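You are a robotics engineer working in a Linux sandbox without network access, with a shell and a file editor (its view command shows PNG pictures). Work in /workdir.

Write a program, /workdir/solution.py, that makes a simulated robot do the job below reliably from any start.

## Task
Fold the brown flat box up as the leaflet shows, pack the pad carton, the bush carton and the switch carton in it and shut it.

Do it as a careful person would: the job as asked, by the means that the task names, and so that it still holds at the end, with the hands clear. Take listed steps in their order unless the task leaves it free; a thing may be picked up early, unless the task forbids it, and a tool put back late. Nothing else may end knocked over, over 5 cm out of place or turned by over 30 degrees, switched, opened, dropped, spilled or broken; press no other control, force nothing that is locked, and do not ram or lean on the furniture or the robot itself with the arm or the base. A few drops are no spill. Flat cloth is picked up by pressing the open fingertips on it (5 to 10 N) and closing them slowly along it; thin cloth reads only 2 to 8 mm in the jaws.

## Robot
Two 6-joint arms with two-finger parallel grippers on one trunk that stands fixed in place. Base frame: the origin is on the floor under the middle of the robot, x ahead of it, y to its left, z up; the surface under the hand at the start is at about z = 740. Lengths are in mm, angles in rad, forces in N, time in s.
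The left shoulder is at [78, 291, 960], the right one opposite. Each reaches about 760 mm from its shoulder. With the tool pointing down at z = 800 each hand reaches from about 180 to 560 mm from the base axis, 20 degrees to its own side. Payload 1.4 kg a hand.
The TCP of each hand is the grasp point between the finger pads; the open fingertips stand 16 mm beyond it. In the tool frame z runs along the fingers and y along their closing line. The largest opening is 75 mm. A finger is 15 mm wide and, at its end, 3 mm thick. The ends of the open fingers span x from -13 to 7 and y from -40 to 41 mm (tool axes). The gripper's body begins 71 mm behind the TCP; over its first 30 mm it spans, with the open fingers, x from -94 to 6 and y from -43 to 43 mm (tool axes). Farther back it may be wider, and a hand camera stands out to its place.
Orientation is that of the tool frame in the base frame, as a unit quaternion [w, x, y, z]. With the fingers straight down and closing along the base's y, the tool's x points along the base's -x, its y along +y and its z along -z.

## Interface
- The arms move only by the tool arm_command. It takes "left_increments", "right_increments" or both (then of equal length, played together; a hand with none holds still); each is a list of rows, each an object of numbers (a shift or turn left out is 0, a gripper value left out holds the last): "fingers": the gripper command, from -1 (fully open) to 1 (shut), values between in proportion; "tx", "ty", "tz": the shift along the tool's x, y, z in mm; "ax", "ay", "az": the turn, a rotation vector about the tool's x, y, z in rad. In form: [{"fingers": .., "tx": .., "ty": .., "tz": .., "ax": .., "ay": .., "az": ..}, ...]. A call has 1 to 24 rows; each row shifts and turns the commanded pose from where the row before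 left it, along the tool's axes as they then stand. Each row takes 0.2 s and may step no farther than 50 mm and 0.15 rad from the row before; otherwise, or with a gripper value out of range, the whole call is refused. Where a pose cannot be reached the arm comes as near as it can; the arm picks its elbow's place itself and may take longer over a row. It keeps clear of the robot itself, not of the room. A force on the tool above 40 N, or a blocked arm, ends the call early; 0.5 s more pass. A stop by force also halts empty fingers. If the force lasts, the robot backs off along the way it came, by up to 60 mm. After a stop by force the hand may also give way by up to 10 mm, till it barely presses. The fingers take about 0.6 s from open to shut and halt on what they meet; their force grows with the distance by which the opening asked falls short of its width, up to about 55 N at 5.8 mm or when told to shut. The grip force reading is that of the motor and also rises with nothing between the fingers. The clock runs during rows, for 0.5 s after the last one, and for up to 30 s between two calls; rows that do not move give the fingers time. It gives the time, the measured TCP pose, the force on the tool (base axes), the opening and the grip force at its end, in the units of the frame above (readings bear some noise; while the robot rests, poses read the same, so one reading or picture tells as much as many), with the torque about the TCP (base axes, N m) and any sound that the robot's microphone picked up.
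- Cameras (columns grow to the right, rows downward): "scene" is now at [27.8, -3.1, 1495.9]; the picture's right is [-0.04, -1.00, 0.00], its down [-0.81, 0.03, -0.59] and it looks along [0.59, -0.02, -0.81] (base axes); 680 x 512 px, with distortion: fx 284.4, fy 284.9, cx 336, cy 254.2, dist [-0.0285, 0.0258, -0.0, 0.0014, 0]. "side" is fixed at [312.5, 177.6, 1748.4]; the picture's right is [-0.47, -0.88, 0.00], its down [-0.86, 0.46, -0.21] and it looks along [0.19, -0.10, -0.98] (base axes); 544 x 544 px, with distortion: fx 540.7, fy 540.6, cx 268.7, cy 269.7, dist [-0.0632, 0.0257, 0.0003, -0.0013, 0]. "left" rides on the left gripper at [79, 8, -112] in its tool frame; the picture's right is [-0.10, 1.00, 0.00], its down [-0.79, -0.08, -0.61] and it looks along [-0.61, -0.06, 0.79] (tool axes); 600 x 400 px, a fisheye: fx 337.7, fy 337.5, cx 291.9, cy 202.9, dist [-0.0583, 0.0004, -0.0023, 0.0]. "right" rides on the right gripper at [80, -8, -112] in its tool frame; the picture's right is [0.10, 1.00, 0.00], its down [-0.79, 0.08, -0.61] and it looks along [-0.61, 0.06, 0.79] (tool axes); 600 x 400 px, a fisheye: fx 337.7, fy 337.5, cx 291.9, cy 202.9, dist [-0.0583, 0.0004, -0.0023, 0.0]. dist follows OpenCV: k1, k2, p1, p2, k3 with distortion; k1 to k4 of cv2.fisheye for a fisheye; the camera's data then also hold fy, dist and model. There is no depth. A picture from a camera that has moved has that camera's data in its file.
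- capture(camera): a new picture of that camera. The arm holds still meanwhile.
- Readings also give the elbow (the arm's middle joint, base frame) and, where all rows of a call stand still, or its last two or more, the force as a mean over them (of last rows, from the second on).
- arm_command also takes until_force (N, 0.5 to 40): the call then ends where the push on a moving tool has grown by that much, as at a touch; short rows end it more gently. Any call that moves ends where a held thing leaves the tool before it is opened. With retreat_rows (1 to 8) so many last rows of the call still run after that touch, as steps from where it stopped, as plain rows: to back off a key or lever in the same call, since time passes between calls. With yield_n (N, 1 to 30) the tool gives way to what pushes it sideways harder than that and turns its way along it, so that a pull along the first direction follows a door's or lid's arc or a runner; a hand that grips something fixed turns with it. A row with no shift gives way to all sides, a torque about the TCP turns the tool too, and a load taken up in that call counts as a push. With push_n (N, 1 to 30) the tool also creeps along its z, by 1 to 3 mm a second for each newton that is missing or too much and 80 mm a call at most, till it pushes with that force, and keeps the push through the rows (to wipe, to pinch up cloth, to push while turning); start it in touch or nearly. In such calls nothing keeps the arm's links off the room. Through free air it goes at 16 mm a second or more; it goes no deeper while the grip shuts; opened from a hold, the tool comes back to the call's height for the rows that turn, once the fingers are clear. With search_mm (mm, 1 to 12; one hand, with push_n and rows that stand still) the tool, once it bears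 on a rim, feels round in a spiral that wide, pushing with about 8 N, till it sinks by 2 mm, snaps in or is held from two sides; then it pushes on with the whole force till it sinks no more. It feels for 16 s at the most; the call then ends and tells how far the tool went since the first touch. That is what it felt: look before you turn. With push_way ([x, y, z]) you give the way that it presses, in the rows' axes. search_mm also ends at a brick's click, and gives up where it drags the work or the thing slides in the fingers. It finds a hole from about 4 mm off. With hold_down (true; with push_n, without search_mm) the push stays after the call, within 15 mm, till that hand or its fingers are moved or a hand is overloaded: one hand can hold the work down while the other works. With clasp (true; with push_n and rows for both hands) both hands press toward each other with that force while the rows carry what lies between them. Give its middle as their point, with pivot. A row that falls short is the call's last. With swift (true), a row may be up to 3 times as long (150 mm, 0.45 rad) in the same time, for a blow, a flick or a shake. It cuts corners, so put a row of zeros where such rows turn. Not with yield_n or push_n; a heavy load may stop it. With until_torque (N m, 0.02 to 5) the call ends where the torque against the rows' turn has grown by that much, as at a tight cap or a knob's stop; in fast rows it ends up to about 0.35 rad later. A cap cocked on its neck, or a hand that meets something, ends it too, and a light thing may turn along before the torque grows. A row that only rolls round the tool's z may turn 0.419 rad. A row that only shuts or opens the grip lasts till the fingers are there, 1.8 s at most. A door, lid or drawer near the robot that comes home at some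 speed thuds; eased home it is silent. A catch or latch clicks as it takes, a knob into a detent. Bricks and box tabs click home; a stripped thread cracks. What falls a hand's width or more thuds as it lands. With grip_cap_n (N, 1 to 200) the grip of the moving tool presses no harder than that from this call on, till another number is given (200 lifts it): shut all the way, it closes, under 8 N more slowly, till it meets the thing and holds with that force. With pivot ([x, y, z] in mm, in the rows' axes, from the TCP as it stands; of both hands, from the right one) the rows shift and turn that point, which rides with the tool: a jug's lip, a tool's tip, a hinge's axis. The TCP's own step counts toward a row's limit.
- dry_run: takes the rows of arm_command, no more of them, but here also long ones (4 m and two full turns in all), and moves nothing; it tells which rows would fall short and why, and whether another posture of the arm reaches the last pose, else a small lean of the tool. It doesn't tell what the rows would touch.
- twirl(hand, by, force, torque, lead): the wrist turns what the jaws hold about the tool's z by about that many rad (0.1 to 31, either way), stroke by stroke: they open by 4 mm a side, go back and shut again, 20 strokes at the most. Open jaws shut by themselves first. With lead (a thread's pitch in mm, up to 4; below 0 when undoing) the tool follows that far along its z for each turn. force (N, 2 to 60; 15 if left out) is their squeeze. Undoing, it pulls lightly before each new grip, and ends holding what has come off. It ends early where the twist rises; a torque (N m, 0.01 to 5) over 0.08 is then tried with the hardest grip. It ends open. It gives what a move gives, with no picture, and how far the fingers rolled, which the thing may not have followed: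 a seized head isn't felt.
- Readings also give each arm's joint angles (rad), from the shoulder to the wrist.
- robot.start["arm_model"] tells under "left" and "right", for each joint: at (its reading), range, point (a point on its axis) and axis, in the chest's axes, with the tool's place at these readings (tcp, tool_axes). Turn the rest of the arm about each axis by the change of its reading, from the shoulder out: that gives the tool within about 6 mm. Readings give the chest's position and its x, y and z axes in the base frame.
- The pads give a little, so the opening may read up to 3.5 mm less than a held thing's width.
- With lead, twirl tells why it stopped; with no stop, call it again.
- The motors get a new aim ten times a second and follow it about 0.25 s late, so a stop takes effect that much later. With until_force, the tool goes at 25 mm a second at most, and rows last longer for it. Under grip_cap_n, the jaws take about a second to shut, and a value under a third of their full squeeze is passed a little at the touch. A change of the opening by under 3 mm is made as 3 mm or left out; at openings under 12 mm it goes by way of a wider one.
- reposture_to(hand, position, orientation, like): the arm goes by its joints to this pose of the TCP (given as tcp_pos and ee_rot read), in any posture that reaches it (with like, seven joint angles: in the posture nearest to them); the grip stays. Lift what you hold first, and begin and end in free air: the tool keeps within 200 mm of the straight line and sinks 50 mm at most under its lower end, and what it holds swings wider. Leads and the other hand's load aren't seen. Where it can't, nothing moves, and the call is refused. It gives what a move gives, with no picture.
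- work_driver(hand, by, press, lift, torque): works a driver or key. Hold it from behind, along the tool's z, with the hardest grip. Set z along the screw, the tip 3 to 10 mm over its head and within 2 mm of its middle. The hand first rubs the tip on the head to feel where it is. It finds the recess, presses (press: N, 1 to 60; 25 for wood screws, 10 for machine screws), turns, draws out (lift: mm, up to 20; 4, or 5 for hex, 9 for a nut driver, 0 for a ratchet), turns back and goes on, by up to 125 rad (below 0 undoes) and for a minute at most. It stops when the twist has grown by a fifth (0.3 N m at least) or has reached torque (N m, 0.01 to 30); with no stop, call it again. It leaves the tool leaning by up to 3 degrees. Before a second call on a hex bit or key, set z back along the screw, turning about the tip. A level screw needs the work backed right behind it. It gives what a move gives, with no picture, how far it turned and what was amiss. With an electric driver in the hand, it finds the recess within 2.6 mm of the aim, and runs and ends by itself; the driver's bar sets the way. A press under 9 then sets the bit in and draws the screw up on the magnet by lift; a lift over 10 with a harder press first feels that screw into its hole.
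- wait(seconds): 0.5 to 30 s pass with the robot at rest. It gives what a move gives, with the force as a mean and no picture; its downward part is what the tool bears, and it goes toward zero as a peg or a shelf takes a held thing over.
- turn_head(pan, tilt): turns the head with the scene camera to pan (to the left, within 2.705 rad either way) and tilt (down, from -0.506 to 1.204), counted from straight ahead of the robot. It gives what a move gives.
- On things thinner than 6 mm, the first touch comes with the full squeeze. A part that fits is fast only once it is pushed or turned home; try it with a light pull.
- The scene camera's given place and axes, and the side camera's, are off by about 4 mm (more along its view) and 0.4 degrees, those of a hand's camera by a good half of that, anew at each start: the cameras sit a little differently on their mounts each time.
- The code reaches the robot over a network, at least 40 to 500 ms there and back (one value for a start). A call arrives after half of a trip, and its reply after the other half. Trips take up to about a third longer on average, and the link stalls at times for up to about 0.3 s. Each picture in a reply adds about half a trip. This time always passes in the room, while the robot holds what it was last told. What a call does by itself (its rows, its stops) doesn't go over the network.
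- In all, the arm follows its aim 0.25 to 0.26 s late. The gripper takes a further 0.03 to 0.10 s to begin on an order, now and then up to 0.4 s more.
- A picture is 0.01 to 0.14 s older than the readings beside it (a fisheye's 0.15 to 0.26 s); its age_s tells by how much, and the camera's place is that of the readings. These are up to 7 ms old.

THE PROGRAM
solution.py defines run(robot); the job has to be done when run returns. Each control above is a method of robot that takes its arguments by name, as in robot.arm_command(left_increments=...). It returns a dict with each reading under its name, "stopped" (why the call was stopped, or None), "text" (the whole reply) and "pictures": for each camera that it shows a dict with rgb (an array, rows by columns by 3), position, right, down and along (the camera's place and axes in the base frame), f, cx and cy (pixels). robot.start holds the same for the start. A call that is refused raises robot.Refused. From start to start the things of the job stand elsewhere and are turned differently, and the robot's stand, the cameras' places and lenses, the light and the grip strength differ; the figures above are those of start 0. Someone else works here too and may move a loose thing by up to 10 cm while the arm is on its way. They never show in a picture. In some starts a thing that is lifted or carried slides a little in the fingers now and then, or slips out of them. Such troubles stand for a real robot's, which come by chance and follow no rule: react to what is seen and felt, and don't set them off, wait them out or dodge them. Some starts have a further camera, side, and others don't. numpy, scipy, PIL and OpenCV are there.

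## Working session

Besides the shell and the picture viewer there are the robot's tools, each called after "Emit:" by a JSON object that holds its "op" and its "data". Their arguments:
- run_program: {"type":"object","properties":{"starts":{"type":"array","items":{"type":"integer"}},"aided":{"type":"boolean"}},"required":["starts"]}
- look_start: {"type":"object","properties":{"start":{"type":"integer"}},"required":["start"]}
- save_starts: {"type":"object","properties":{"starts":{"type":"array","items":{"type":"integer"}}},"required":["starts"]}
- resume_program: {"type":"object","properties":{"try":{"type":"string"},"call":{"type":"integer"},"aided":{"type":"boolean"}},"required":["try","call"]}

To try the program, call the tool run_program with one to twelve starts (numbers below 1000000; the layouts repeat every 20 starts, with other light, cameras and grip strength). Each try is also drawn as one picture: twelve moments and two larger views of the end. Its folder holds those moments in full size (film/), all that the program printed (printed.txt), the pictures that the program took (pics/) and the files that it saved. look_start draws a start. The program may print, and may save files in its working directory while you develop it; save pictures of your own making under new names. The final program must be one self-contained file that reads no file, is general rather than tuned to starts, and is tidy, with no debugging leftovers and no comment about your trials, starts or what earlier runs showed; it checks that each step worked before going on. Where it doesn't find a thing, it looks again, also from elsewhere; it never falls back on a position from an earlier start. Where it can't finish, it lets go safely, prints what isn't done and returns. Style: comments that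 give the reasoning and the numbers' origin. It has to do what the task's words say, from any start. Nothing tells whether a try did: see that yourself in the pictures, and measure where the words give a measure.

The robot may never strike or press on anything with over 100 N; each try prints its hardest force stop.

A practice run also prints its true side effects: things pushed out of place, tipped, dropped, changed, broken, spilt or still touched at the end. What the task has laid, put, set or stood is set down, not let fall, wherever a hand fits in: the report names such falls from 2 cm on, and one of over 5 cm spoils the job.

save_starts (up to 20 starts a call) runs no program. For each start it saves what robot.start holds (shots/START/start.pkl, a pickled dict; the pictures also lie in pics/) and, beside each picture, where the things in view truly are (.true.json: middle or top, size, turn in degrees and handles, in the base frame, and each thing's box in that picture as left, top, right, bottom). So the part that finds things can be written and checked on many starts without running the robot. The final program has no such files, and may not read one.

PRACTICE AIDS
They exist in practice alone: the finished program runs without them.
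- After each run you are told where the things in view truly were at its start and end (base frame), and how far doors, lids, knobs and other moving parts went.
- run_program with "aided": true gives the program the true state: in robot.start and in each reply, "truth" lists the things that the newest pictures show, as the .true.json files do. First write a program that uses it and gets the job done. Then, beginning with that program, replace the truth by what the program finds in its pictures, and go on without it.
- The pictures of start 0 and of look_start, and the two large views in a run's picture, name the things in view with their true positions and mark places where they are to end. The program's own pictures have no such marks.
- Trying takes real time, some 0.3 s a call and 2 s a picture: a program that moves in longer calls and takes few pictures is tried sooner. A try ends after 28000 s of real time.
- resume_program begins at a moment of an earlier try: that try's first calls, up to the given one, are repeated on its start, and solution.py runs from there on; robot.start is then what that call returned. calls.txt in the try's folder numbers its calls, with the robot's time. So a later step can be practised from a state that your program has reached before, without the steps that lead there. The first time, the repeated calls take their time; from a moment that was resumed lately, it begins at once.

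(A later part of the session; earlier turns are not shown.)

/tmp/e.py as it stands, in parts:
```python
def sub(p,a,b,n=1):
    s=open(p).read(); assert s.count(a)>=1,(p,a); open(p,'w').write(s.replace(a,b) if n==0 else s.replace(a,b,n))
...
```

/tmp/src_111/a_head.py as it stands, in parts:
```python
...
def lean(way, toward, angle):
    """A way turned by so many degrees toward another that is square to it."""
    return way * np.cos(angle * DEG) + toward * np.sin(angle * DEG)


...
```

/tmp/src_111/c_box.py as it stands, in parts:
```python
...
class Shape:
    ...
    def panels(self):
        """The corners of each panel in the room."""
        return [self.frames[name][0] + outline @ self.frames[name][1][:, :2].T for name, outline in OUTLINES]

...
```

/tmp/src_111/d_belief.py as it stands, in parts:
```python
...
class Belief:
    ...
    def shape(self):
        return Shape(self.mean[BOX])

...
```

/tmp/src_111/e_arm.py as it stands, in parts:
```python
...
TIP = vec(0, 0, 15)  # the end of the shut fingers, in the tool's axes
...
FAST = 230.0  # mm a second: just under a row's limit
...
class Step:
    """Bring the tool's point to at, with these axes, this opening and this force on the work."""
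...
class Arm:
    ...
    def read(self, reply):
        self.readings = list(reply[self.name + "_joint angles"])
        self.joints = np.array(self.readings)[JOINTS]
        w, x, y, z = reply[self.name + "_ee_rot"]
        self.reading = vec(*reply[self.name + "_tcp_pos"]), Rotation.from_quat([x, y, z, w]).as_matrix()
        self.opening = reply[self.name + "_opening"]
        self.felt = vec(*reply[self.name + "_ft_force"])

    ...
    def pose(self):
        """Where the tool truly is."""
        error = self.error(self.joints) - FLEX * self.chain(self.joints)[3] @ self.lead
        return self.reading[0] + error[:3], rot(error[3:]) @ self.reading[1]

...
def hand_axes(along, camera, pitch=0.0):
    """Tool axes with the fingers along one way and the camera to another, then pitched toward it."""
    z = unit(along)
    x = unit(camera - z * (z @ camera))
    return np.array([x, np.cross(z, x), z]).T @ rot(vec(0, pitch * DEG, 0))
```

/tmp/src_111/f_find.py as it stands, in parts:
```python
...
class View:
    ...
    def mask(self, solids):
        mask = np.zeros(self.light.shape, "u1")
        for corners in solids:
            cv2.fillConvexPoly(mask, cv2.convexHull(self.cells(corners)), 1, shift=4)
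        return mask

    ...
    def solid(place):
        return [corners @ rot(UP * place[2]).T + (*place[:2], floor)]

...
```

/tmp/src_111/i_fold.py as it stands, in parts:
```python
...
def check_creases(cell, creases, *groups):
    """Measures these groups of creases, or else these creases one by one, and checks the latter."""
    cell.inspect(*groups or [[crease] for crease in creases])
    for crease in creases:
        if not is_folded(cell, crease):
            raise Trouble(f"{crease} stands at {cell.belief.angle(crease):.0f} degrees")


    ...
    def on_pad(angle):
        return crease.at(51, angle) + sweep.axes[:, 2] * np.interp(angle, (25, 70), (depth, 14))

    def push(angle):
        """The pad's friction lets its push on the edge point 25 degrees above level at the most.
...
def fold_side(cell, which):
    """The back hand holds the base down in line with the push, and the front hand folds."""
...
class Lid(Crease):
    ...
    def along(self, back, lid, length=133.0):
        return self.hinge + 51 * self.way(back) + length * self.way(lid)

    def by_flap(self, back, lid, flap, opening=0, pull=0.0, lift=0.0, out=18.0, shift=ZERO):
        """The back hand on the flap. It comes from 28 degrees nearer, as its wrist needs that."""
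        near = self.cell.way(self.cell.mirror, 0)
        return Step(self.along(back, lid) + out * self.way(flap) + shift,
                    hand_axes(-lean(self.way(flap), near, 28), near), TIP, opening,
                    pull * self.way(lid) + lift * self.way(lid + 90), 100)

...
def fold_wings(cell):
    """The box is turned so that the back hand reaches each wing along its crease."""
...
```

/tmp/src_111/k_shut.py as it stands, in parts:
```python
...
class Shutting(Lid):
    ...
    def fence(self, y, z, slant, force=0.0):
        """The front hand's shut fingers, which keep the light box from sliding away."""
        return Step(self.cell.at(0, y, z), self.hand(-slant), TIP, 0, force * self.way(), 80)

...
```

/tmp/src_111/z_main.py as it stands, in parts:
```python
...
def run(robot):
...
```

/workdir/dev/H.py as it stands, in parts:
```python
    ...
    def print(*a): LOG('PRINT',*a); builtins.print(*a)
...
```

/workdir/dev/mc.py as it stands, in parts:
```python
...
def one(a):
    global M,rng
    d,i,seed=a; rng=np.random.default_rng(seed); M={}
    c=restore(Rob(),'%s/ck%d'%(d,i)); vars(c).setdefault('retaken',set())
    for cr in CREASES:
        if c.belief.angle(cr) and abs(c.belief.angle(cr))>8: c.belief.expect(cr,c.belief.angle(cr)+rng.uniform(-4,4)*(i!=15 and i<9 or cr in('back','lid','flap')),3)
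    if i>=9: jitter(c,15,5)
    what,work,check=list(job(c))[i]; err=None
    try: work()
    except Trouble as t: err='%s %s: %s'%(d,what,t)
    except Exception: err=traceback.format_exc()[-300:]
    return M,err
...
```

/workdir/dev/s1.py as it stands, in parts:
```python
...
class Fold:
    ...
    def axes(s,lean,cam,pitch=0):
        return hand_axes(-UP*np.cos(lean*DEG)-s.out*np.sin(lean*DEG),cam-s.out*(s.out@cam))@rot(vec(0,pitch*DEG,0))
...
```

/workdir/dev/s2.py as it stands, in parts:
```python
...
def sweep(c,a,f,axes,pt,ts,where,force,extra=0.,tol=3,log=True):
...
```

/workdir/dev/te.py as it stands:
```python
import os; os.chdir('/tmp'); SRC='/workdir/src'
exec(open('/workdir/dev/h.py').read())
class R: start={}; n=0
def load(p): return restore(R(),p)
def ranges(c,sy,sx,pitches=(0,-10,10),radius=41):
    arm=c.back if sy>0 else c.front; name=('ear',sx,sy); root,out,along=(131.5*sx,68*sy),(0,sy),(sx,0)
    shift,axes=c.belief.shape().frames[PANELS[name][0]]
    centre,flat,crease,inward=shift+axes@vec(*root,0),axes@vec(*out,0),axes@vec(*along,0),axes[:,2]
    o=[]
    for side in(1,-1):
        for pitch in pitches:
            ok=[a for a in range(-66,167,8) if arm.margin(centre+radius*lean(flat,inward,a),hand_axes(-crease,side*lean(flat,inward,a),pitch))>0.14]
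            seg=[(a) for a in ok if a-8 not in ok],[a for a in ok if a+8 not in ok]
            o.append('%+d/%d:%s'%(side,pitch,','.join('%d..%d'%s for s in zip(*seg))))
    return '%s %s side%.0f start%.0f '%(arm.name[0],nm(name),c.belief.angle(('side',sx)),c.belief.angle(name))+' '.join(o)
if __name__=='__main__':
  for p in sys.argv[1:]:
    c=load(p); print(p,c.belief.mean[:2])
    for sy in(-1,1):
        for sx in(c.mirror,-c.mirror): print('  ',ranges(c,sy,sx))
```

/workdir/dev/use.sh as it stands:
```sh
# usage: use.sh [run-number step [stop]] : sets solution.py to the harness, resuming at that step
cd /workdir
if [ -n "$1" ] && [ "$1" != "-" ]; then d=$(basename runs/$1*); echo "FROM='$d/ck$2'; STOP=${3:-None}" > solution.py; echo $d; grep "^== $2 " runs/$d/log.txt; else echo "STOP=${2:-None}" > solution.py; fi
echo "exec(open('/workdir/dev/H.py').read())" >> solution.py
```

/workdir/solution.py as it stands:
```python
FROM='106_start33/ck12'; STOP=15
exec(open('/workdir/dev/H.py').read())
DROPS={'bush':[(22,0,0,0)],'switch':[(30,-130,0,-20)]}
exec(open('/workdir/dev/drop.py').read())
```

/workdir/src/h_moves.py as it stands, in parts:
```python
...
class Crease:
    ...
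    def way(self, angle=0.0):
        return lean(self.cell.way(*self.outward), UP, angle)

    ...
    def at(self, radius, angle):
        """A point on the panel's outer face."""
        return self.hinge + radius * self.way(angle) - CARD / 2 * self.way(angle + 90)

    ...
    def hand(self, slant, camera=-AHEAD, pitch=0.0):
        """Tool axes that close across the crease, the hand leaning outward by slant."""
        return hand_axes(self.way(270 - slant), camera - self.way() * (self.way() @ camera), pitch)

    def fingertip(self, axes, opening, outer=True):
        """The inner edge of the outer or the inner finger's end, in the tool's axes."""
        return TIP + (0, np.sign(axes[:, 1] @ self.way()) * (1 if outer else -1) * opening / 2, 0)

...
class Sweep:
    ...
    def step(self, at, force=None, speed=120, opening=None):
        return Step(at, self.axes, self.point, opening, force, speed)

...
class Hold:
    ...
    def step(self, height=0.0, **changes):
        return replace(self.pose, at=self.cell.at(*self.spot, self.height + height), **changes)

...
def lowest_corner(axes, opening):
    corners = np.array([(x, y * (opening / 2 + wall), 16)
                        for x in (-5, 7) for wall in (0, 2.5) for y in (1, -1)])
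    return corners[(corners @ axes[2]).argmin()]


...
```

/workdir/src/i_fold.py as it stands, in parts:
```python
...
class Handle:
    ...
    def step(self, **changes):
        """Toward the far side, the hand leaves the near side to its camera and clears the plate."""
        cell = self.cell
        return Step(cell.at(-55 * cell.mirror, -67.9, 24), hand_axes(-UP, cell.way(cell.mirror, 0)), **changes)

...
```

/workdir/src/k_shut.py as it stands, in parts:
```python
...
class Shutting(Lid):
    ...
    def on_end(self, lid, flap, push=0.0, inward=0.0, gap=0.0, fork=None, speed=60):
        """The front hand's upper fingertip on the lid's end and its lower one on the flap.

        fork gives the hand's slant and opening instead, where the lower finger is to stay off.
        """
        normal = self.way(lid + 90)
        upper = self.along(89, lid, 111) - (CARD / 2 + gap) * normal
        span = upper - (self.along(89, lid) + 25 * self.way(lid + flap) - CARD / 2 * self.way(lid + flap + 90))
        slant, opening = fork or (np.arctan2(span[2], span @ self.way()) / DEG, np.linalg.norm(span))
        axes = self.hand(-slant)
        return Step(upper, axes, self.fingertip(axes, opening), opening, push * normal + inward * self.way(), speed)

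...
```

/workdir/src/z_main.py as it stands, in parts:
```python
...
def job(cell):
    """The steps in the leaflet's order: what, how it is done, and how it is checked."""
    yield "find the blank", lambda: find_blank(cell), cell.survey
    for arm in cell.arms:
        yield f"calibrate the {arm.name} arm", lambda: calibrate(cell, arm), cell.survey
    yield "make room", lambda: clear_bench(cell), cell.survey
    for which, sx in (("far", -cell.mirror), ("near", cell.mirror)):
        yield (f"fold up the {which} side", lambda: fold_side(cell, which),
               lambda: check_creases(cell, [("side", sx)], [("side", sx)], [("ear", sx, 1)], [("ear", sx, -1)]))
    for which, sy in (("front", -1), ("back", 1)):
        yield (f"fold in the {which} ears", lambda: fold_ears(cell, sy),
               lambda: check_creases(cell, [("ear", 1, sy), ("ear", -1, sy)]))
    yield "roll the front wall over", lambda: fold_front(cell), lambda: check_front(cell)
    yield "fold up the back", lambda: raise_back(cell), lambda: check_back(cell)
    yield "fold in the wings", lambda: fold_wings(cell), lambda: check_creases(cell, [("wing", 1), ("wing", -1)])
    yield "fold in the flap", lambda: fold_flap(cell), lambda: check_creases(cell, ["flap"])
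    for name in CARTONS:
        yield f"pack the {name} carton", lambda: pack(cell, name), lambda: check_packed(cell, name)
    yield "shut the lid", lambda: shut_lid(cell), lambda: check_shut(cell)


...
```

```bash
cd /workdir; L=runs/114_start33/log.txt; sed -n '/^== 13/,$p' $L | grep -v "   fit\|back_off\|locate" | cut -c1-170; sh dev/use.sh 114_start33 15
```

```text
== 13 pack the bush carton call 440 t 889.5 real 38
   find bush [12.5  5.5] -2
   find pad [8.5 6.5] 2
   find switch [12.5  4.5] 1
approach:64 b e[-4,3,7] o75 L10 F[-4,0,0] #444 
   find bush [11.8  8.8] 0
carry_carton:100 b e[-1,2,2] o62 L10 F[0,1,1] #447 
carry_carton:103 b e[0,1,0] o31 L9 F[2,0,1] #448 
carry:81 b e[2,-1,-1] o31 L2 F[3,2,-1] #449  bush[441, -7, 944, 90, 1]
   ! 450 heard: thud
carry:81 b e[2,-1,-1] o75 L2 F[0,0,1] #450  bush[441, -7, 753, 90, 0]
carry:81 b e[1,-1,1] o0 L4 F[2,1,0] #451 
PRINT pack the bush carton: the bush carton slipped out of the fingers
   find bush [13.5  6.5] 2
   find bush [12.5  3.5] 0
   find pad [8.5 3.5] 2
   find switch [12.5  4.5] 1
approach:64 b e[-1,-4,3] o75 L7 F[4,3,-1] #460 
   find bush [10.8  6.2] 0
carry_carton:100 b e[1,-2,7] o75 L15 F[3,2,3] #463 box [362, -5, 741] 179.0 t0 
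carry_carton:103 b e[1,-3,6] o59 L13 F[1,0,4] #464 box [363, -5, 741] 179.0 t0 
carry:81 b e[0,-1,0] o59 L7 F[2,3,1] #465  bush[421, -10, 816, 89, 0]
carry:86 b e[-1,-2,1] o59 L9 F[1,2,1] #466  bush[422, -9, 780, 89, 0]
carry:89 b e[-1,-2,2] o59 L14 F[-1,-2,5] #467  bush[422, -9, 753, 89, 0]
carry_carton:112 b e[-2,0,-6] o71 L11 F[1,0,-2] #468 
   find bush [13.5  5.5] 0
== 14 pack the switch carton call 470 t 951.5 real 120
   find switch [12.5  4.5] 1
   find pad [9.5 2.5] 2
   find bush [13.5  4.5] 0
approach:64 b e[0,2,-1] o75 L7 F[-1,0,0] #474 
   find switch [12.2  7.2] 1
carry_carton:100 b e[1,1,-1] o60 L7 F[-2,1,0] #477 
carry_carton:103 b e[1,1,-2] o30 L5 F[1,-1,2] #478 
carry:81 b e[1,-1,-4] o30 L6 F[-1,0,-1] #480  switch[333, -138, 943, 70, 7]
carry:81 b e[1,-1,-4] o75 L6 F[0,0,-1] #481 box [363, -6, 741] 179.0 t0 back=11 lid=23 switch[325, -101, 761, 29, 16]
carry:81 b e[1,-1,-3] o0 L5 F[0,0,0] #482 
PRINT pack the switch carton: the switch carton slipped out of the fingers
   find switch [11.5  6.5] 3
PRINT pack the switch carton: the switch carton does not lie in the box
   find switch [10.5  4.5] 5
   find pad [6.5 3.5] 2
   find bush [10.5  2.5] 0
approach:64 b e[-1,0,-1] o75 L7 F[0,-1,1] #494 
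   find switch [11.2  7.2] 5
carry_carton:100 b e[2,1,1] o60 L7 F[1,0,1] #497 box [362, -6, 741] 179.0 t0 back=0 e++=108 e+-=90 switch[325, -104, 755, 30, 5]
carry_carton:103 b e[2,0,0] o30 L6 F[0,1,3] #498 box [362, -6, 741] 180.0 t0 e++=95
carry:81 b e[1,-1,0] o30 L7 F[0,0,1] #499 back=5 switch[304, -12, 824, 88, 2]
carry:86 b e[-1,0,1] o30 L8 F[0,0,2] #500  switch[304, -11, 787, 88, 3]
carry:89 b e[0,0,-3] o30 L6 F[-1,-1,2] #501  switch[303, -12, 755, 88, 2]
carry_carton:112 b e[0,1,-4] o42 L9 F[1,1,-2] #502 
   find switch [11.5  5.5] 2
== 15 shut the lid call 504 t 1023.7 real 218
114_start33
== 15 shut the lid call 504 t 1023.7 real 218
```

Emit:
{"op": "resume_program", "data": {"try": "114_start33", "call": 504, "aided": true}}

```text
start 33: the program ran to its end; ended at 1091 s after 43 calls; force stops 0; side effects: kit bush was dropped, not set down; bush carton was let fall 19 cm into its place; picture: runs/115_start33/film.png
truly, at the start (base frame, mm): brown flat box middle [374.0, 34.0, 741.0], turned 172.0 degrees; pad carton middle [377.0, 341.0, 748.0], turned -11.0 degrees; brown flat box inside top [374.0, 32.0, 743.0], turned 172.0 degrees; bush carton middle [601.0, -307.0, 750.0], turned 54.0 degrees; switch carton middle [410.0, -372.0, 751.0], turned -56.0 degrees; brown flat box lid middle [348.0, -153.0, 741.0], turned to -0.0 degrees (shut 90.0, open 0.0); brown flat box right lid wing middle [232.0, -140.0, 741.0], turned to 0.0 degrees (shut 90.0, open 0.0); brown flat box right front ear middle [262.0, 148.0, 741.0], turned to -0.0 degrees (shut 90.0, open 0.0); brown flat box front wall middle [388.0, 130.0, 741.0], turned to -0.0 degrees (shut 90.0, open 0.0); brown flat box wall top middle [392.0, 159.0, 741.0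], turned to -0.0 degrees (shut 90.0, open 0.0); brown flat box right side middle [248.0, 52.0, 741.0], turned to 0.0 degrees (shut 90.0, open 0.0); brown flat box back wall middle [360.0, -62.0, 741.0], turned to -0.0 degrees (shut 90.0, open 0.0); brown flat box lid flap middle [335.0, -240.0, 741.0], turned to 0.0 degrees (shut 90.0, open 0.0); brown flat box right back ear middle [235.0, -44.0, 741.0], turned to 0.0 degrees (shut 90.0, open 0.0); brown flat box inner wall middle [396.0, 187.0, 741.0], turned to -0.0 degrees (shut 90.0, open 0.0); brown flat box left lid wing middle [462.0, -173.0, 741.0], turned to 0.0 degrees (shut 90.0, open 0.0)
truly, at the end (base frame, mm): brown flat box middle [364.0, -4.0, 741.0], turned 180.0 degrees; pad carton middle [364.0, -10.0, 751.0], turned -92.0 degrees; brown flat box inside top [364.0, -6.0, 743.0], turned 180.0 degrees; bush carton middle [423.0, -8.0, 753.0], turned 90.0 degrees; switch carton middle [305.0, -10.0, 754.0], turned 88.0 degrees; brown flat box wall top middle [364.0, 65.0, 793.0], turned to 85.4 degrees (shut 90.0, open 0.0); brown flat box right back ear middle [291.0, -70.0, 766.0], turned to 93.0 degrees (shut 90.0, open 0.0); brown flat box back wall middle [363.0, -76.0, 767.0], turned to 87.9 degrees (shut 90.0, open 0.0); brown flat box front wall middle [364.0, 68.0, 767.0], turned to 89.5 degrees (shut 90.0, open 0.0); brown flat box inner wall middle [364.0, 61.0, 768.0], turned to 93.8 degrees (shut 90.0, open 0.0); brown flat box lid flap middle [364.0, 56.0, 769.0], turned to 86.7 degrees (shut 90.0, open 0.0); brown flat box left back ear middle [436.0, -71.0, 767.0], turned to 92.7 degrees (shut 90.0, open 0.0)
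truly, parts that move: brown flat box lid turns from 90 (shut) to 0 (open) degrees: -0 at the start, -0 to 93.1 on the way, 93.1 at the end; brown flat box right lid wing turns from 90 (shut) to 0 (open) degrees: 0 at the start, 0 to 92.1 on the way, 92 at the end; brown flat box right front ear turns from 90 (shut) to 0 (open) degrees: -0 at the start, -0 to -0 on the way, -0 at the end; brown flat box front wall turns from 90 (shut) to 0 (open) degrees: -0 at the start, -0 to 89.5 on the way, 89.5 at the end; brown flat box wall top turns from 90 (shut) to 0 (open) degrees: -0 at the start, -0 to 85.4 on the way, 85.4 at the end; brown flat box right side turns from 90 (shut) to 0 (open) degrees: 0 at the start, 0 to 91.5 on the way, 91.5 at the end; brown flat box back wall turns from 90 (shut) to 0 (open) degrees: -0 at the start, -0 to 90.6 on the way, 87.9 at the end; brown flat box lid flap turns from 90 (shut) to 0 (open) degrees: 0 at the start, 0 to 113.3 on the way, 86.7 at the end
```

```bash
cd /workdir; awk 'length>110 {print FILENAME":"FNR": "$0}' src/*.py; grep -n -i "trial\|\bruns\?\b\|start [0-9]\|earlier\|layout\|tuned\|debug\|todo" src/*.py | cut -c1-160
```

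```text
src/b_camera.py:66:         for corners, (name, _) in sorted(zip(shape.panels(), OUTLINES), key=lambda pair: pair[0][:, 2].mean()):
src/h_moves.py:51:         return self.fingertip(axes, opening) + (lowest_corner(axes, 0)[0] if abs(axes[2, 0]) > 0.05 else 1, 0, 1)
src/h_moves.py:189:         return Step(centre + radius * lean(flat, inward, angle) + back * crease, axes, TIP, opening, None, speed)
src/i_fold.py:50:     cell.go(arm, sweep.step(on_pad(start) + crease.way() * 7, speed=60), sweep.step(on_pad(start), push(start), 40))
src/i_fold.py:69:             *[sweep.step(*tip(back, YIELD_TORQUE * max(0, back - 90) / 60), 100) for back in (135, 119, 103, 88, 72)],
src/i_fold.py:166:             *[wall.under_edge(*row) for row in ((35, 0.8), (50, 1.3), (65, 1.5), (80, 1.6)) if row[0] > start])
src/i_fold.py:251:         return Step(cell.at(-55 * cell.mirror, -67.9, 24), hand_axes(-UP, cell.way(cell.mirror, 0)), **changes)
src/i_fold.py:262:         self.cell.go(self.arm, replace(self.pose, speed=60), replace(self.pose, at=self.pose.at + UP * 8, speed=60),
src/i_fold.py:308:         self.cell.go(arm, self.by_flap(*angles), *[self.by_flap(*angles, 35)] * 2, self.by_flap(*angles, 35, out=80))
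src/i_fold.py:347:     cell.go(arm, *[lid.by_flap(back, back + 9, back + 3, pull=1.5, lift=0.8) for back in (35, 48, 60, 72, 82, 90)])
src/j_pack.py:128:     bench = cv2.morphologyEx((view.bench | view.card | (way < 60)).astype("u1"), cv2.MORPH_CLOSE, np.ones((3, 3)))
src/k_shut.py:49:         span = upper - (self.along(89, lid) + 25 * self.way(lid + flap) - CARD / 2 * self.way(lid + flap + 90))
src/k_shut.py:52:         return Step(upper, axes, self.fingertip(axes, opening), opening, push * normal + inward * self.way(), speed)
src/k_shut.py:73:     rows = [row for row in ((*start, 0), (44, 72, 0.6), (60, 92, 0.9), (74, 108, 1.2)) if start[1] <= row[1] < 110]
src/k_shut.py:79:     lid.both(replace(first(130, 100), axes=lid.hand(35), speed=FAST), replace(lid.fence(-110, 100, 30), speed=FAST))
src/z_main.py:39:                lambda: check_creases(cell, [("side", sx)], [("side", sx)], [("ear", sx, 1)], [("ear", sx, -1)]))
src/z_main.py:45:     yield "fold in the wings", lambda: fold_wings(cell), lambda: check_creases(cell, [("wing", 1), ("wing", -1)])
src/e_arm.py:36:        self.limits[2, 0] = 0.42  # the elbow is straight at 0.25, and near there its force readings run wild
src/f_find.py:119:                        key=lambda trial: (view.mask(solid(trial)) * evidence).sum())
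src/h_moves.py:268:        """Too little for the bench's friction of 0.45, so that the blank never runs past its goal."""
src/z_main.py:70:def run(robot):
```

```bash
cd /workdir; python - <<'E'
exec(open('/tmp/e.py').read())
sub('src/b_camera.py','''        for corners, (name, _) in sorted(zip(shape.panels(), OUTLINES), key=lambda pair: pair[0][:, 2].mean()):
''','''        lowest_first = sorted(zip(shape.panels(), OUTLINES), key=lambda pair: pair[0][:, 2].mean())
        for corners, (name, _) in lowest_first:
''')
p='src/h_moves.py'
sub(p,'''        return self.fingertip(axes, opening) + (lowest_corner(axes, 0)[0] if abs(axes[2, 0]) > 0.05 else 1, 0, 1)
''','''        pitched = abs(axes[2, 0]) > 0.05
        return self.fingertip(axes, opening) + (lowest_corner(axes, 0)[0] if pitched else 1, 0, 1)
''')
sub(p,'''        return Step(centre + radius * lean(flat, inward, angle) + back * crease, axes, TIP, opening, None, speed)
''','''        at = centre + radius * lean(flat, inward, angle) + back * crease
        return Step(at, axes, TIP, opening, None, speed)
''')
p='src/i_fold.py'
sub(p,'''speed=60), sweep.step(on_pad(start), push(start), 40))''','''speed=60),
            sweep.step(on_pad(start), push(start), 40))''')
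sub(p,''' / 60), 100) for back in (135''',''' / 60), 100)
              for back in (135''')
sub(p,'''(80, 1.6)) if row[0] > start])''','''(80, 1.6))
              if row[0] > start])''')
sub(p,'''        cell = self.cell
        return Step(cell.at(-55 * cell.mirror, -67.9, 24), hand_axes(-UP, cell.way(cell.mirror, 0)), **changes)''','''        cell, near = self.cell, self.cell.mirror
        return Step(cell.at(-55 * near, -67.9, 24), hand_axes(-UP, cell.way(near, 0)), **changes)''')
sub(p,'''replace(self.pose, speed=60), replace(self.pose, at=self.pose.at + UP * 8, speed=60),
''','''replace(self.pose, speed=60),
                     replace(self.pose, at=self.pose.at + UP * 8, speed=60),
''')
sub(p,'''[self.by_flap(*angles, 35)] * 2, self.by_flap(*angles, 35, out=80))''','''[self.by_flap(*angles, 35)] * 2,
                     self.by_flap(*angles, 35, out=80))''')
sub(p,'''lift=0.8) for back in (35''','''lift=0.8)
                   for back in (35''')
sub('src/j_pack.py','''    bench = cv2.morphologyEx((view.bench | view.card | (way < 60)).astype("u1"), cv2.MORPH_CLOSE, np.ones((3, 3)))
''','''    bench = (view.bench | view.card | (way < 60)).astype("u1")
    bench = cv2.morphologyEx(bench, cv2.MORPH_CLOSE, np.ones((3, 3)))
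''')
p='src/k_shut.py'
sub(p,'''        span = upper - (self.along(89, lid) + 25 * self.way(lid + flap) - CARD / 2 * self.way(lid + flap + 90))
''','''        lower = self.along(89, lid) + 25 * self.way(lid + flap) - CARD / 2 * self.way(lid + flap + 90)
        span = upper - lower
''')
sub(p,'''        axes = self.hand(-slant)
        return Step(upper, axes, self.fingertip(axes, opening), opening, push * normal + inward * self.way(), speed)''','''        axes, force = self.hand(-slant), push * normal + inward * self.way()
        return Step(upper, axes, self.fingertip(axes, opening), opening, force, speed)''')
sub(p,'''(74, 108, 1.2)) if start[1]''','''(74, 108, 1.2))
            if start[1]''')
sub(p,'''speed=FAST), replace(lid.fence(-110, 100, 30), speed=FAST))''','''speed=FAST),
             replace(lid.fence(-110, 100, 30), speed=FAST))''')
p='src/z_main.py'
sub(p,'''        yield (f"fold up the {which} side", lambda: fold_side(cell, which),
               lambda: check_creases(cell, [("side", sx)], [("side", sx)], [("ear", sx, 1)], [("ear", sx, -1)]))
''','''        side, ears = [("side", sx)], [[("ear", sx, sy)] for sy in (1, -1)]
        yield (f"fold up the {which} side", lambda: fold_side(cell, which),
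               lambda: check_creases(cell, side, side, *ears))
''')
sub(p,'''    yield "fold in the wings", lambda: fold_wings(cell), lambda: check_creases(cell, [("wing", 1), ("wing", -1)])
''','''    yield ("fold in the wings", lambda: fold_wings(cell),
           lambda: check_creases(cell, [("wing", 1), ("wing", -1)]))
''')
sub('src/f_find.py','lambda trial: (view.mask(solid(trial))','lambda guess: (view.mask(solid(guess))')
sub('src/e_arm.py','''        self.limits[2, 0] = 0.42  # the elbow is straight at 0.25, and near there its force readings run wild''','''        self.limits[2, 0] = 0.42  # the elbow is straight at 0.25, where the force cannot be reckoned''')
E
sed -n 105,123p src/f_find.py; sh build.sh; awk 'length>110' solution.py | wc -l; python -c "exec(open('/workdir/solution.py').read())"; OMP_NUM_THREADS=1 P=2 python dev/mc.py 112 "[4,5,6]" 2; OMP_NUM_THREADS=1 P=2 python - <<'E'
import subprocess
print(subprocess.run("cd /workdir; sed 's/_start\\*/*/' dev/mc.py > /tmp/mc1.py; python /tmp/mc1.py 106_start31 '[4,5,6,7,8,9,10,11,15]' 2",shell=True,capture_output=True,text=True))
E
cp solution.py /tmp/solution_116.py
```

```text
    levels = (1,) if name == "pad" else (0, 1)
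    corners = np.array([(x, y, z) for x in (-0.5, 0.5) for y in (-0.5, 0.5) for z in levels]) * size

    def solid(place):
        return [corners @ rot(UP * place[2]).T + (*place[:2], floor)]

    middle, found = view.places.mean((0, 1)), []
    for yaw in np.arange(0, 180, 10) * DEG:
        score, shift = view.match(evidence, solid([*middle, yaw]), 15)
        found.append((score, *(middle + shift), yaw))
    place = vec(*max(found)[1:])
    for stride in (4, 4, 2, 2, 1, 1):
        for way in np.diag([1, 1, 2 * DEG]) * stride:
            place = max((place, place - way, place + way),
                        key=lambda guess: (view.mask(solid(guess)) * evidence).sum())
    # Other things match by up to 0.5 from close by, and by more in the head's coarse view.
    return place if max(found)[0] > (0.7 if near is None else 0.6) else None


0
roll_over:213 b              n   2 min 0.10 p5 0.10 med 0.12 joint 5
0 errors of 6

CompletedProcess(args="cd /workdir; sed 's/_start\\*/*/' dev/mc.py > /tmp/mc1.py; python /tmp/mc1.py 106_start31 '[4,5,6,7,8,9,10,11,15]' 2", returncode=0, stdout='0 errors of 18\n\n', stderr='')
```

```bash
cd /workdir; sed -i 's/list(job(c))\[i\]/next(itertools.islice(job(c),i,None))/' dev/mc.py; export OMP_NUM_THREADS=1 OPENBLAS_NUM_THREADS=1; time P=2 python dev/mc.py 106 "[4,6,7]" 8
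```

```text
roll_over:210 f              n  96 min 0.04 p5 0.08 med 0.16 joint 5
roll_over:213 f              n  96 min 0.05 p5 0.08 med 0.13 joint 5
roll_over:213 b              n  96 min 0.06 p5 0.10 med 0.14 joint 5
roll_over:210 b              n  96 min 0.07 p5 0.09 med 0.15 joint 5
0 errors of 288

real	4m14.361s
user	8m23.246s
sys	0m0.141s
```

Emit:
{"op": "run_program", "data": {"starts": [1010,1011,1012,1013,1014,1015,1016,1017,1018,1019,1026,1020]}}

```text
start 1010: the program ran to its end; ended at 1013 s after 537 calls; force stops 0; side effects: none; picture: runs/116_start1010/film.png
truly, at the start (base frame, mm): brown flat box middle [443.0, 50.0, 741.0], turned 158.0 degrees; pad carton middle [398.0, 358.0, 748.0], turned 176.0 degrees; brown flat box inside top [442.0, 49.0, 743.0], turned 158.0 degrees; bush carton middle [504.0, -366.0, 750.0], turned -2.0 degrees; switch carton middle [586.0, -403.0, 751.0], turned 154.0 degrees; brown flat box right side middle [325.0, 97.0, 741.0], turned to 0.0 degrees (shut 90.0, open 0.0); brown flat box lid flap middle [341.0, -207.0, 741.0], turned to 0.0 degrees (shut 90.0, open 0.0); brown flat box lid middle [373.0, -126.0, 741.0], turned to -0.0 degrees (shut 90.0, open 0.0); brown flat box right front ear middle [361.0, 188.0, 741.0], turned to -0.0 degrees (shut 90.0, open 0.0); brown flat box right back ear middle [289.0, 7.0, 741.0], turned to 0.0 degrees (shut 90.0, open 0.0); brown flat box left lid wing middle [480.0, -171.0, 741.0], turned to 0.0 degrees (shut 90.0, open 0.0); brown flat box right lid wing middle [264.0, -86.0, 741.0], turned to 0.0 degrees (shut 90.0, open 0.0); brown flat box back wall middle [407.0, -40.0, 741.0], turned to -0.0 degrees (shut 90.0, open 0.0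); brown flat box front wall middle [479.0, 141.0, 741.0], turned to -0.0 degrees (shut 90.0, open 0.0); brown flat box wall top middle [489.0, 168.0, 741.0], turned to -0.0 degrees (shut 90.0, open 0.0); brown flat box left back ear middle [526.0, -86.0, 741.0], turned to 0.0 degrees (shut 90.0, open 0.0)
truly, at the end (base frame, mm): brown flat box middle [396.0, 5.0, 741.0], turned 180.0 degrees; pad carton middle [393.0, -2.0, 751.0], turned 89.0 degrees; brown flat box inside top [396.0, 3.0, 743.0], turned 180.0 degrees; bush carton middle [452.0, 0.0, 753.0], turned 89.0 degrees; switch carton middle [334.0, -2.0, 754.0], turned -91.0 degrees; brown flat box wall top middle [397.0, 73.0, 793.0], turned to 81.8 degrees (shut 90.0, open 0.0); brown flat box right front ear middle [324.0, 73.0, 767.0], turned to 89.6 degrees (shut 90.0, open 0.0); brown flat box front wall middle [397.0, 77.0, 767.0], turned to 89.5 degrees (shut 90.0, open 0.0); brown flat box right back ear middle [323.0, -63.0, 767.0], turned to 89.6 degrees (shut 90.0, open 0.0); brown flat box inner wall middle [397.0, 70.0, 768.0], turned to 97.3 degrees (shut 90.0, open 0.0); brown flat box lid flap middle [397.0, 65.0, 770.0], turned to 86.7 degrees (shut 90.0, open 0.0); brown flat box back wall middle [396.0, -68.0, 767.0], turned to 87.6 degrees (shut 90.0, open 0.0); brown flat box left front ear middle [468.0, 73.0, 766.0], turned to 89.6 degrees (shut 90.0, open 0.0); brown flat box left back ear middle [468.0, -64.0, 766.0], turned to 90.0 degrees (shut 90.0, open 0.0)
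truly, parts that move: brown flat box right side turns from 90 (shut) to 0 (open) degrees: 0 at the start, 0 to 148.5 on the way, 89.7 at the end; brown flat box lid flap turns from 90 (shut) to 0 (open) degrees: 0 at the start, -19.8 to 123.3 on the way, 86.7 at the end; brown flat box lid turns from 90 (shut) to 0 (open) degrees: -0 at the start, -1.7 to 93.1 on the way, 93.1 at the end; brown flat box right front ear turns from 90 (shut) to 0 (open) degrees: -0 at the start, -35.3 to 166.2 on the way, 89.6 at the end; brown flat box right back ear turns from 90 (shut) to 0 (open) degrees: 0 at the start, -35.2 to 156.6 on the way, 89.6 at the end; brown flat box left lid wing turns from 90 (shut) to 0 (open) degrees: 0 at the start, 0 to 155.8 on the way, 92.3 at the end; brown flat box right lid wing turns from 90 (shut) to 0 (open) degrees: 0 at the start, 0 to 158 on the way, 93.9 at the end; brown flat box back wall turns from 90 (shut) to 0 (open) degrees: -0 at the start, -10.2 to 90.5 on the way, 87.6 at the end
pack the pad carton: the pad carton slipped out of the fingers
pack the pad carton: the pad carton does not lie in the box
The box is folded, packed and shut.

start 1011: the program ran to its end; ended at 1062 s after 536 calls; force stops 0; side effects: none; picture: runs/116_start1011/film.png
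truly, at the start (base frame, mm): brown flat box middle [356.0, 7.0, 741.0], turned 39.0 degrees; pad carton middle [311.0, 376.0, 748.0], turned 164.0 degrees; brown flat box inside top [355.0, 8.0, 743.0], turned 39.0 degrees; bush carton middle [397.0, -226.0, 750.0], turned -14.0 degrees; switch carton middle [510.0, -332.0, 751.0], turned 177.0 degrees; brown flat box left front ear middle [320.0, -149.0, 741.0], turned to -0.0 degrees (shut 90.0, open 0.0); brown flat box back wall middle [295.0, 82.0, 741.0], turned to -0.0 degrees (shut 90.0, open 0.0); brown flat box lid middle [236.0, 153.0, 741.0], turned to -0.0 degrees (shut 90.0, open 0.0); brown flat box right back ear middle [393.0, 162.0, 741.0], turned to 0.0 degrees (shut 90.0, open 0.0); brown flat box right lid wing middle [324.0, 229.0, 741.0], turned to 0.0 degrees (shut 90.0, open 0.0); brown flat box inner wall middle [454.0, -113.0, 741.0], turned to -0.0 degrees (shut 90.0, open 0.0); brown flat box wall top middle [436.0, -91.0, 741.0], turned to -0.0 degrees (shut 90.0, open 0.0); brown flat box front wall middle [418.0, -68.0, 741.0], turned to -0.0 degrees (shut 90.0, open 0.0); brown flat box left side middle [258.0, -74.0, 741.0], turned to 0.0 degrees (shut 90.0, open 0.0); brown flat box right side middle [455.0, 87.0, 741.0], turned to 0.0 degrees (shut 90.0, open 0.0); brown flat box lid flap middle [181.0, 221.0, 741.0], turned to 0.0 degrees (shut 90.0, open 0.0)
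truly, at the end (base frame, mm): brown flat box middle [367.0, -4.0, 741.0], turned 0.0 degrees; pad carton middle [366.0, -4.0, 751.0], turned 90.0 degrees; brown flat box inside top [367.0, -2.0, 743.0], turned 0.0 degrees; bush carton middle [425.0, -1.0, 753.0], turned 90.0 degrees; brown flat box wall top middle [367.0, -73.0, 793.0], turned to 83.9 degrees (shut 90.0, open 0.0); brown flat box left front ear middle [295.0, -73.0, 767.0], turned to 89.6 degrees (shut 90.0, open 0.0); brown flat box left back ear middle [294.0, 64.0, 767.0], turned to 89.9 degrees (shut 90.0, open 0.0); brown flat box back wall middle [367.0, 69.0, 767.0], turned to 87.6 degrees (shut 90.0, open 0.0); brown flat box front wall middle [367.0, -76.0, 767.0], turned to 89.5 degrees (shut 90.0, open 0.0); brown flat box inner wall middle [367.0, -69.0, 768.0], turned to 95.2 degrees (shut 90.0, open 0.0); brown flat box lid flap middle [367.0, -64.0, 769.0], turned to 86.5 degrees (shut 90.0, open 0.0); brown flat box right back ear middle [439.0, 64.0, 766.0], turned to 90.0 degrees (shut 90.0, open 0.0); brown flat box right front ear middle [439.0, -72.0, 766.0], turned to 89.6 degrees (shut 90.0, open 0.0)
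truly, parts that move: brown flat box left front ear turns from 90 (shut) to 0 (open) degrees: -0 at the start, -35.4 to 166.1 on the way, 89.6 at the end; brown flat box back wall turns from 90 (shut) to 0 (open) degrees: -0 at the start, -10.7 to 90.5 on the way, 87.6 at the end; brown flat box lid turns from 90 (shut) to 0 (open) degrees: -0 at the start, -1.5 to 93.3 on the way, 93.3 at the end; brown flat box right back ear turns from 90 (shut) to 0 (open) degrees: 0 at the start, -76.3 to 157.8 on the way, 90 at the end; brown flat box right lid wing turns from 90 (shut) to 0 (open) degrees: 0 at the start, -0.8 to 158 on the way, 93.1 at the end; brown flat box inner wall turns from 90 (shut) to 0 (open) degrees: -0 at the start, -0 to 110.5 on the way, 95.2 at the end; brown flat box wall top turns from 90 (shut) to 0 (open) degrees: -0 at the start, -0.2 to 98.6 on the way, 83.9 at the end; brown flat box front wall turns from 90 (shut) to 0 (open) degrees: -0 at the start, -8 to 90.7 on the way, 89.5 at the end
The box is folded, packed and shut.

start 1012: the program ran to its end; ended at 1059 s after 544 calls; force stops 0; side effects: none; picture: runs/116_start1012/film.png
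truly, at the start (base frame, mm): brown flat box middle [466.0, -64.0, 741.0], turned 13.0 degrees; pad carton middle [497.0, 339.0, 748.0], turned -63.0 degrees; brown flat box inside top [466.0, -62.0, 743.0], turned 13.0 degrees; bush carton middle [436.0, -369.0, 750.0], turned 81.0 degrees; switch carton middle [304.0, -413.0, 751.0], turned -15.0 degrees; brown flat box left lid wing middle [310.0, 98.0, 741.0], turned to 0.0 degrees (shut 90.0, open 0.0); brown flat box left back ear middle [321.0, 2.0, 741.0], turned to 0.0 degrees (shut 90.0, open 0.0); brown flat box lid middle [424.0, 120.0, 741.0], turned to 0.0 degrees (shut 90.0, open 0.0); brown flat box left side middle [342.0, -92.0, 741.0], turned to 0.0 degrees (shut 90.0, open 0.0); brown flat box back wall middle [444.0, 31.0, 741.0], turned to -0.0 degrees (shut 90.0, open 0.0); brown flat box left front ear middle [364.0, -187.0, 741.0], turned to -0.0 degrees (shut 90.0, open 0.0); brown flat box lid flap middle [404.0, 206.0, 741.0], turned to 0.0 degrees (shut 90.0, open 0.0); brown flat box inner wall middle [500.0, -215.0, 741.0], turned to -0.0 degrees (shut 90.0, open 0.0); brown flat box wall top middle [494.0, -187.0, 741.0], turned to -0.0 degrees (shut 90.0, open 0.0); brown flat box front wall middle [488.0, -159.0, 741.0], turned to -0.0 degrees (shut 90.0, open 0.0); brown flat box right lid wing middle [536.0, 149.0, 741.0], turned to 0.0 degrees (shut 90.0, open 0.0)
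truly, at the end (base frame, mm): brown flat box middle [366.0, -3.0, 741.0], turned 0.0 degrees; pad carton middle [365.0, -4.0, 751.0], turned -91.0 degrees; brown flat box inside top [366.0, -1.0, 743.0], turned 0.0 degrees; bush carton middle [427.0, 0.0, 753.0], turned -89.0 degrees; switch carton middle [308.0, 4.0, 754.0], turned 90.0 degrees; brown flat box wall top middle [366.0, -71.0, 793.0], turned to 83.8 degrees (shut 90.0, open 0.0); brown flat box left front ear middle [294.0, -71.0, 766.0], turned to 89.6 degrees (shut 90.0, open 0.0); brown flat box front wall middle [365.0, -75.0, 767.0], turned to 89.5 degrees (shut 90.0, open 0.0); brown flat box left back ear middle [293.0, 65.0, 766.0], turned to 90.1 degrees (shut 90.0, open 0.0); brown flat box inner wall middle [366.0, -68.0, 768.0], turned to 95.3 degrees (shut 90.0, open 0.0); brown flat box back wall middle [366.0, 70.0, 767.0], turned to 87.7 degrees (shut 90.0, open 0.0); brown flat box lid flap middle [366.0, -63.0, 765.0], turned to 84.6 degrees (shut 90.0, open 0.0); brown flat box right front ear middle [438.0, -71.0, 767.0], turned to 89.6 degrees (shut 90.0, open 0.0); brown flat box right back ear middle [439.0, 65.0, 767.0], turned to 89.5 degrees (shut 90.0, open 0.0)
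truly, parts that move: brown flat box left lid wing turns from 90 (shut) to 0 (open) degrees: 0 at the start, 0 to 154 on the way, 91 at the end; brown flat box left back ear turns from 90 (shut) to 0 (open) degrees: 0 at the start, -53.5 to 165 on the way, 90.1 at the end; brown flat box lid turns from 90 (shut) to 0 (open) degrees: 0 at the start, -1.7 to 95.1 on the way, 95.1 at the end; brown flat box left side turns from 90 (shut) to 0 (open) degrees: 0 at the start, 0 to 153.3 on the way, 91.2 at the end; brown flat box back wall turns from 90 (shut) to 0 (open) degrees: -0 at the start, -6 to 90.5 on the way, 87.7 at the end; brown flat box left front ear turns from 90 (shut) to 0 (open) degrees: -0 at the start, -53.6 to 166.7 on the way, 89.6 at the end; brown flat box lid flap turns from 90 (shut) to 0 (open) degrees: 0 at the start, -19.9 to 123 on the way, 84.6 at the end; brown flat box inner wall turns from 90 (shut) to 0 (open) degrees: -0 at the start, -0 to 110.3 on the way, 95.3 at the end
The box is folded, packed and shut.

start 1013: the program ran to its end; ended at 1248 s after 610 calls; force stops 1, the hardest at 40 N; side effects: none; picture: runs/116_start1013/film.png
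truly, at the start (base frame, mm): brown flat box middle [374.0, 34.0, 741.0], turned 172.0 degrees; pad carton middle [377.0, 341.0, 748.0], turned -11.0 degrees; brown flat box inside top [374.0, 32.0, 743.0], turned 172.0 degrees; bush carton middle [601.0, -307.0, 750.0], turned 54.0 degrees; switch carton middle [410.0, -372.0, 751.0], turned -56.0 degrees; brown flat box lid middle [348.0, -153.0, 741.0], turned to -0.0 degrees (shut 90.0, open 0.0); brown flat box right side middle [248.0, 52.0, 741.0], turned to 0.0 degrees (shut 90.0, open 0.0); brown flat box right lid wing middle [232.0, -140.0, 741.0], turned to 0.0 degrees (shut 90.0, open 0.0); brown flat box right front ear middle [262.0, 148.0, 741.0], turned to -0.0 degrees (shut 90.0, open 0.0); brown flat box back wall middle [360.0, -62.0, 741.0], turned to -0.0 degrees (shut 90.0, open 0.0); brown flat box right back ear middle [235.0, -44.0, 741.0], turned to 0.0 degrees (shut 90.0, open 0.0); brown flat box lid flap middle [335.0, -240.0, 741.0], turned to 0.0 degrees (shut 90.0, open 0.0); brown flat box front wall middle [388.0, 130.0, 741.0], turned to -0.0 degrees (shut 90.0, open 0.0); brown flat box wall top middle [392.0, 159.0, 741.0], turned to -0.0 degrees (shut 90.0, open 0.0); brown flat box left lid wing middle [462.0, -173.0, 741.0], turned to 0.0 degrees (shut 90.0, open 0.0); brown flat box inner wall middle [396.0, 187.0, 741.0], turned to -0.0 degrees (shut 90.0, open 0.0)
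truly, at the end (base frame, mm): brown flat box middle [364.0, -1.0, 741.0], turned -179.0 degrees; pad carton middle [364.0, -5.0, 751.0], turned -91.0 degrees; brown flat box inside top [364.0, -3.0, 743.0], turned -179.0 degrees; bush carton middle [419.0, -2.0, 753.0], turned 91.0 degrees; switch carton middle [304.0, -4.0, 754.0], turned 91.0 degrees; brown flat box wall top middle [363.0, 67.0, 793.0], turned to 81.5 degrees (shut 90.0, open 0.0); brown flat box right back ear middle [292.0, -71.0, 767.0], turned to 89.6 degrees (shut 90.0, open 0.0); brown flat box right front ear middle [291.0, 66.0, 767.0], turned to 89.6 degrees (shut 90.0, open 0.0); brown flat box back wall middle [365.0, -74.0, 767.0], turned to 87.6 degrees (shut 90.0, open 0.0); brown flat box front wall middle [363.0, 71.0, 767.0], turned to 89.5 degrees (shut 90.0, open 0.0); brown flat box inner wall middle [363.0, 64.0, 768.0], turned to 97.6 degrees (shut 90.0, open 0.0); brown flat box lid flap middle [363.0, 59.0, 768.0], turned to 86.0 degrees (shut 90.0, open 0.0); brown flat box left front ear middle [434.0, 68.0, 766.0], turned to 89.6 degrees (shut 90.0, open 0.0); brown flat box left back ear middle [437.0, -68.0, 766.0], turned to 89.8 degrees (shut 90.0, open 0.0)
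truly, parts that move: brown flat box lid turns from 90 (shut) to 0 (open) degrees: -0 at the start, -1.9 to 93.7 on the way, 93.7 at the end; brown flat box right side turns from 90 (shut) to 0 (open) degrees: 0 at the start, 0 to 146.5 on the way, 90.6 at the end; brown flat box right lid wing turns from 90 (shut) to 0 (open) degrees: 0 at the start, 0 to 156.3 on the way, 93.1 at the end; brown flat box right front ear turns from 90 (shut) to 0 (open) degrees: -0 at the start, -27.9 to 165.8 on the way, 89.6 at the end; brown flat box back wall turns from 90 (shut) to 0 (open) degrees: -0 at the start, -10.7 to 90.5 on the way, 87.6 at the end; brown flat box right back ear turns from 90 (shut) to 0 (open) degrees: 0 at the start, -27.9 to 157.7 on the way, 89.6 at the end; brown flat box lid flap turns from 90 (shut) to 0 (open) degrees: 0 at the start, -19.9 to 123 on the way, 86 at the end; brown flat box front wall turns from 90 (shut) to 0 (open) degrees: -0 at the start, -5.9 to 90.8 on the way, 89.5 at the end
make room: the right hand shut on nothing
fold in the back ears: stopped in row 16 (left hand): the force on the tool passed its limit at 40 N (the readings are from after the stop); the commanded pose is now the measured one
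fold in the back ears: ('ear', -1, 1) stands at 3 degrees
pack the switch carton: the switch carton slipped out of the fingers
pack the switch carton: the switch carton does not lie in the box
The box is folded, packed and shut.

start 1014: the program ran to its end; ended at 1182 s after 558 calls; force stops 0; side effects: none; picture: runs/116_start1014/film.png
truly, at the start (base frame, mm): brown flat box middle [358.0, 51.0, 741.0], turned 147.0 degrees; pad carton middle [500.0, 396.0, 748.0], turned -151.0 degrees; brown flat box inside top [358.0, 50.0, 743.0], turned 147.0 degrees; bush carton middle [432.0, -231.0, 750.0], turned -146.0 degrees; switch carton middle [329.0, -381.0, 751.0], turned -82.0 degrees; brown flat box right side middle [252.0, 120.0, 741.0], turned to 0.0 degrees (shut 90.0, open 0.0); brown flat box right front ear middle [305.0, 202.0, 741.0], turned to -0.0 degrees (shut 90.0, open 0.0); brown flat box lid middle [255.0, -108.0, 741.0], turned to -0.0 degrees (shut 90.0, open 0.0); brown flat box left lid wing middle [351.0, -174.0, 741.0], turned to 0.0 degrees (shut 90.0, open 0.0); brown flat box front wall middle [412.0, 133.0, 741.0], turned to -0.0 degrees (shut 90.0, open 0.0); brown flat box wall top middle [427.0, 157.0, 741.0], turned to -0.0 degrees (shut 90.0, open 0.0); brown flat box lid flap middle [207.0, -181.0, 741.0], turned to 0.0 degrees (shut 90.0, open 0.0); brown flat box back wall middle [305.0, -31.0, 741.0], turned to -0.0 degrees (shut 90.0, open 0.0); brown flat box inner wall middle [443.0, 181.0, 741.0], turned to -0.0 degrees (shut 90.0, open 0.0); brown flat box right back ear middle [199.0, 39.0, 741.0], turned to 0.0 degrees (shut 90.0, open 0.0); brown flat box left back ear middle [412.0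, -99.0, 741.0], turned to 0.0 degrees (shut 90.0, open 0.0)
truly, at the end (base frame, mm): brown flat box middle [368.0, 1.0, 741.0], turned -180.0 degrees; pad carton middle [369.0, -2.0, 751.0], turned 89.0 degrees; brown flat box inside top [368.0, -1.0, 743.0], turned -180.0 degrees; bush carton middle [429.0, -1.0, 753.0], turned -89.0 degrees; switch carton middle [312.0, -2.0, 754.0], turned 91.0 degrees; brown flat box wall top middle [368.0, 69.0, 793.0], turned to 81.7 degrees (shut 90.0, open 0.0); brown flat box right front ear middle [296.0, 69.0, 766.0], turned to 89.6 degrees (shut 90.0, open 0.0); brown flat box right back ear middle [296.0, -67.0, 766.0], turned to 92.0 degrees (shut 90.0, open 0.0); brown flat box back wall middle [369.0, -72.0, 767.0], turned to 87.8 degrees (shut 90.0, open 0.0); brown flat box front wall middle [368.0, 73.0, 767.0], turned to 89.5 degrees (shut 90.0, open 0.0); brown flat box inner wall middle [368.0, 66.0, 768.0], turned to 97.4 degrees (shut 90.0, open 0.0); brown flat box lid flap middle [368.0, 61.0, 769.0], turned to 86.5 degrees (shut 90.0, open 0.0); brown flat box left front ear middle [440.0, 70.0, 766.0], turned to 89.6 degrees (shut 90.0, open 0.0); brown flat box left back ear middle [441.0, -67.0, 766.0], turned to 90.3 degrees (shut 90.0, open 0.0)
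truly, parts that move: brown flat box right side turns from 90 (shut) to 0 (open) degrees: 0 at the start, 0 to 153 on the way, 91.2 at the end; brown flat box right front ear turns from 90 (shut) to 0 (open) degrees: -0 at the start, -52.6 to 166.4 on the way, 89.6 at the end; brown flat box lid turns from 90 (shut) to 0 (open) degrees: -0 at the start, -1.3 to 93.3 on the way, 93.3 at the end; brown flat box left lid wing turns from 90 (shut) to 0 (open) degrees: 0 at the start, -0.5 to 157.7 on the way, 93 at the end; brown flat box front wall turns from 90 (shut) to 0 (open) degrees: -0 at the start, -3 to 90.7 on the way, 89.5 at the end; brown flat box wall top turns from 90 (shut) to 0 (open) degrees: -0 at the start, -0.1 to 98.8 on the way, 81.7 at the end; brown flat box lid flap turns from 90 (shut) to 0 (open) degrees: 0 at the start, -19.8 to 125 on the way, 86.5 at the end; brown flat box back wall turns from 90 (shut) to 0 (open) degrees: -0 at the start, -10.5 to 90.5 on the way, 87.8 at the end
pack the switch carton: the switch carton is not under the hand
pack the switch carton: the switch carton does not lie in the box
The box is folded, packed and shut.

start 1015: the program ran to its end; ended at 1214 s after 590 calls; force stops 0; side effects: none; picture: runs/116_start1015/film.png
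truly, at the start (base frame, mm): brown flat box middle [280.0, 196.0, 741.0], turned -157.0 degrees; pad carton middle [398.0, 462.0, 748.0], turned 147.0 degrees; brown flat box inside top [280.0, 195.0, 743.0], turned -157.0 degrees; bush carton middle [590.0, -127.0, 750.0], turned 112.0 degrees; switch carton middle [402.0, -322.0, 751.0], turned 45.0 degrees; brown flat box front wall middle [241.0, 286.0, 741.0], turned to -0.0 degrees (shut 90.0, open 0.0); brown flat box left side middle [397.0, 246.0, 741.0], turned to 0.0 degrees (shut 90.0, open 0.0); brown flat box left front ear middle [358.0, 336.0, 741.0], turned to -0.0 degrees (shut 90.0, open 0.0); brown flat box wall top middle [230.0, 312.0, 741.0], turned to -0.0 degrees (shut 90.0, open 0.0); brown flat box back wall middle [318.0, 107.0, 741.0], turned to -0.0 degrees (shut 90.0, open 0.0); brown flat box inner wall middle [219.0, 338.0, 741.0], turned to -0.0 degrees (shut 90.0, open 0.0); brown flat box left back ear middle [435.0, 158.0, 741.0], turned to 0.0 degrees (shut 90.0, open 0.0); brown flat box right side middle [163.0, 146.0, 741.0], turned to 0.0 degrees (shut 90.0, open 0.0); brown flat box right front ear middle [125.0, 236.0, 741.0], turned to -0.0 degrees (shut 90.0, open 0.0); brown flat box right back ear middle [201.0, 57.0, 741.0], turned to 0.0 degrees (shut 90.0, open 0.0); brown flat box lid middle [355.0, 22.0, 741.0], turned to -0.0 degrees (shut 90.0, open 0.0)
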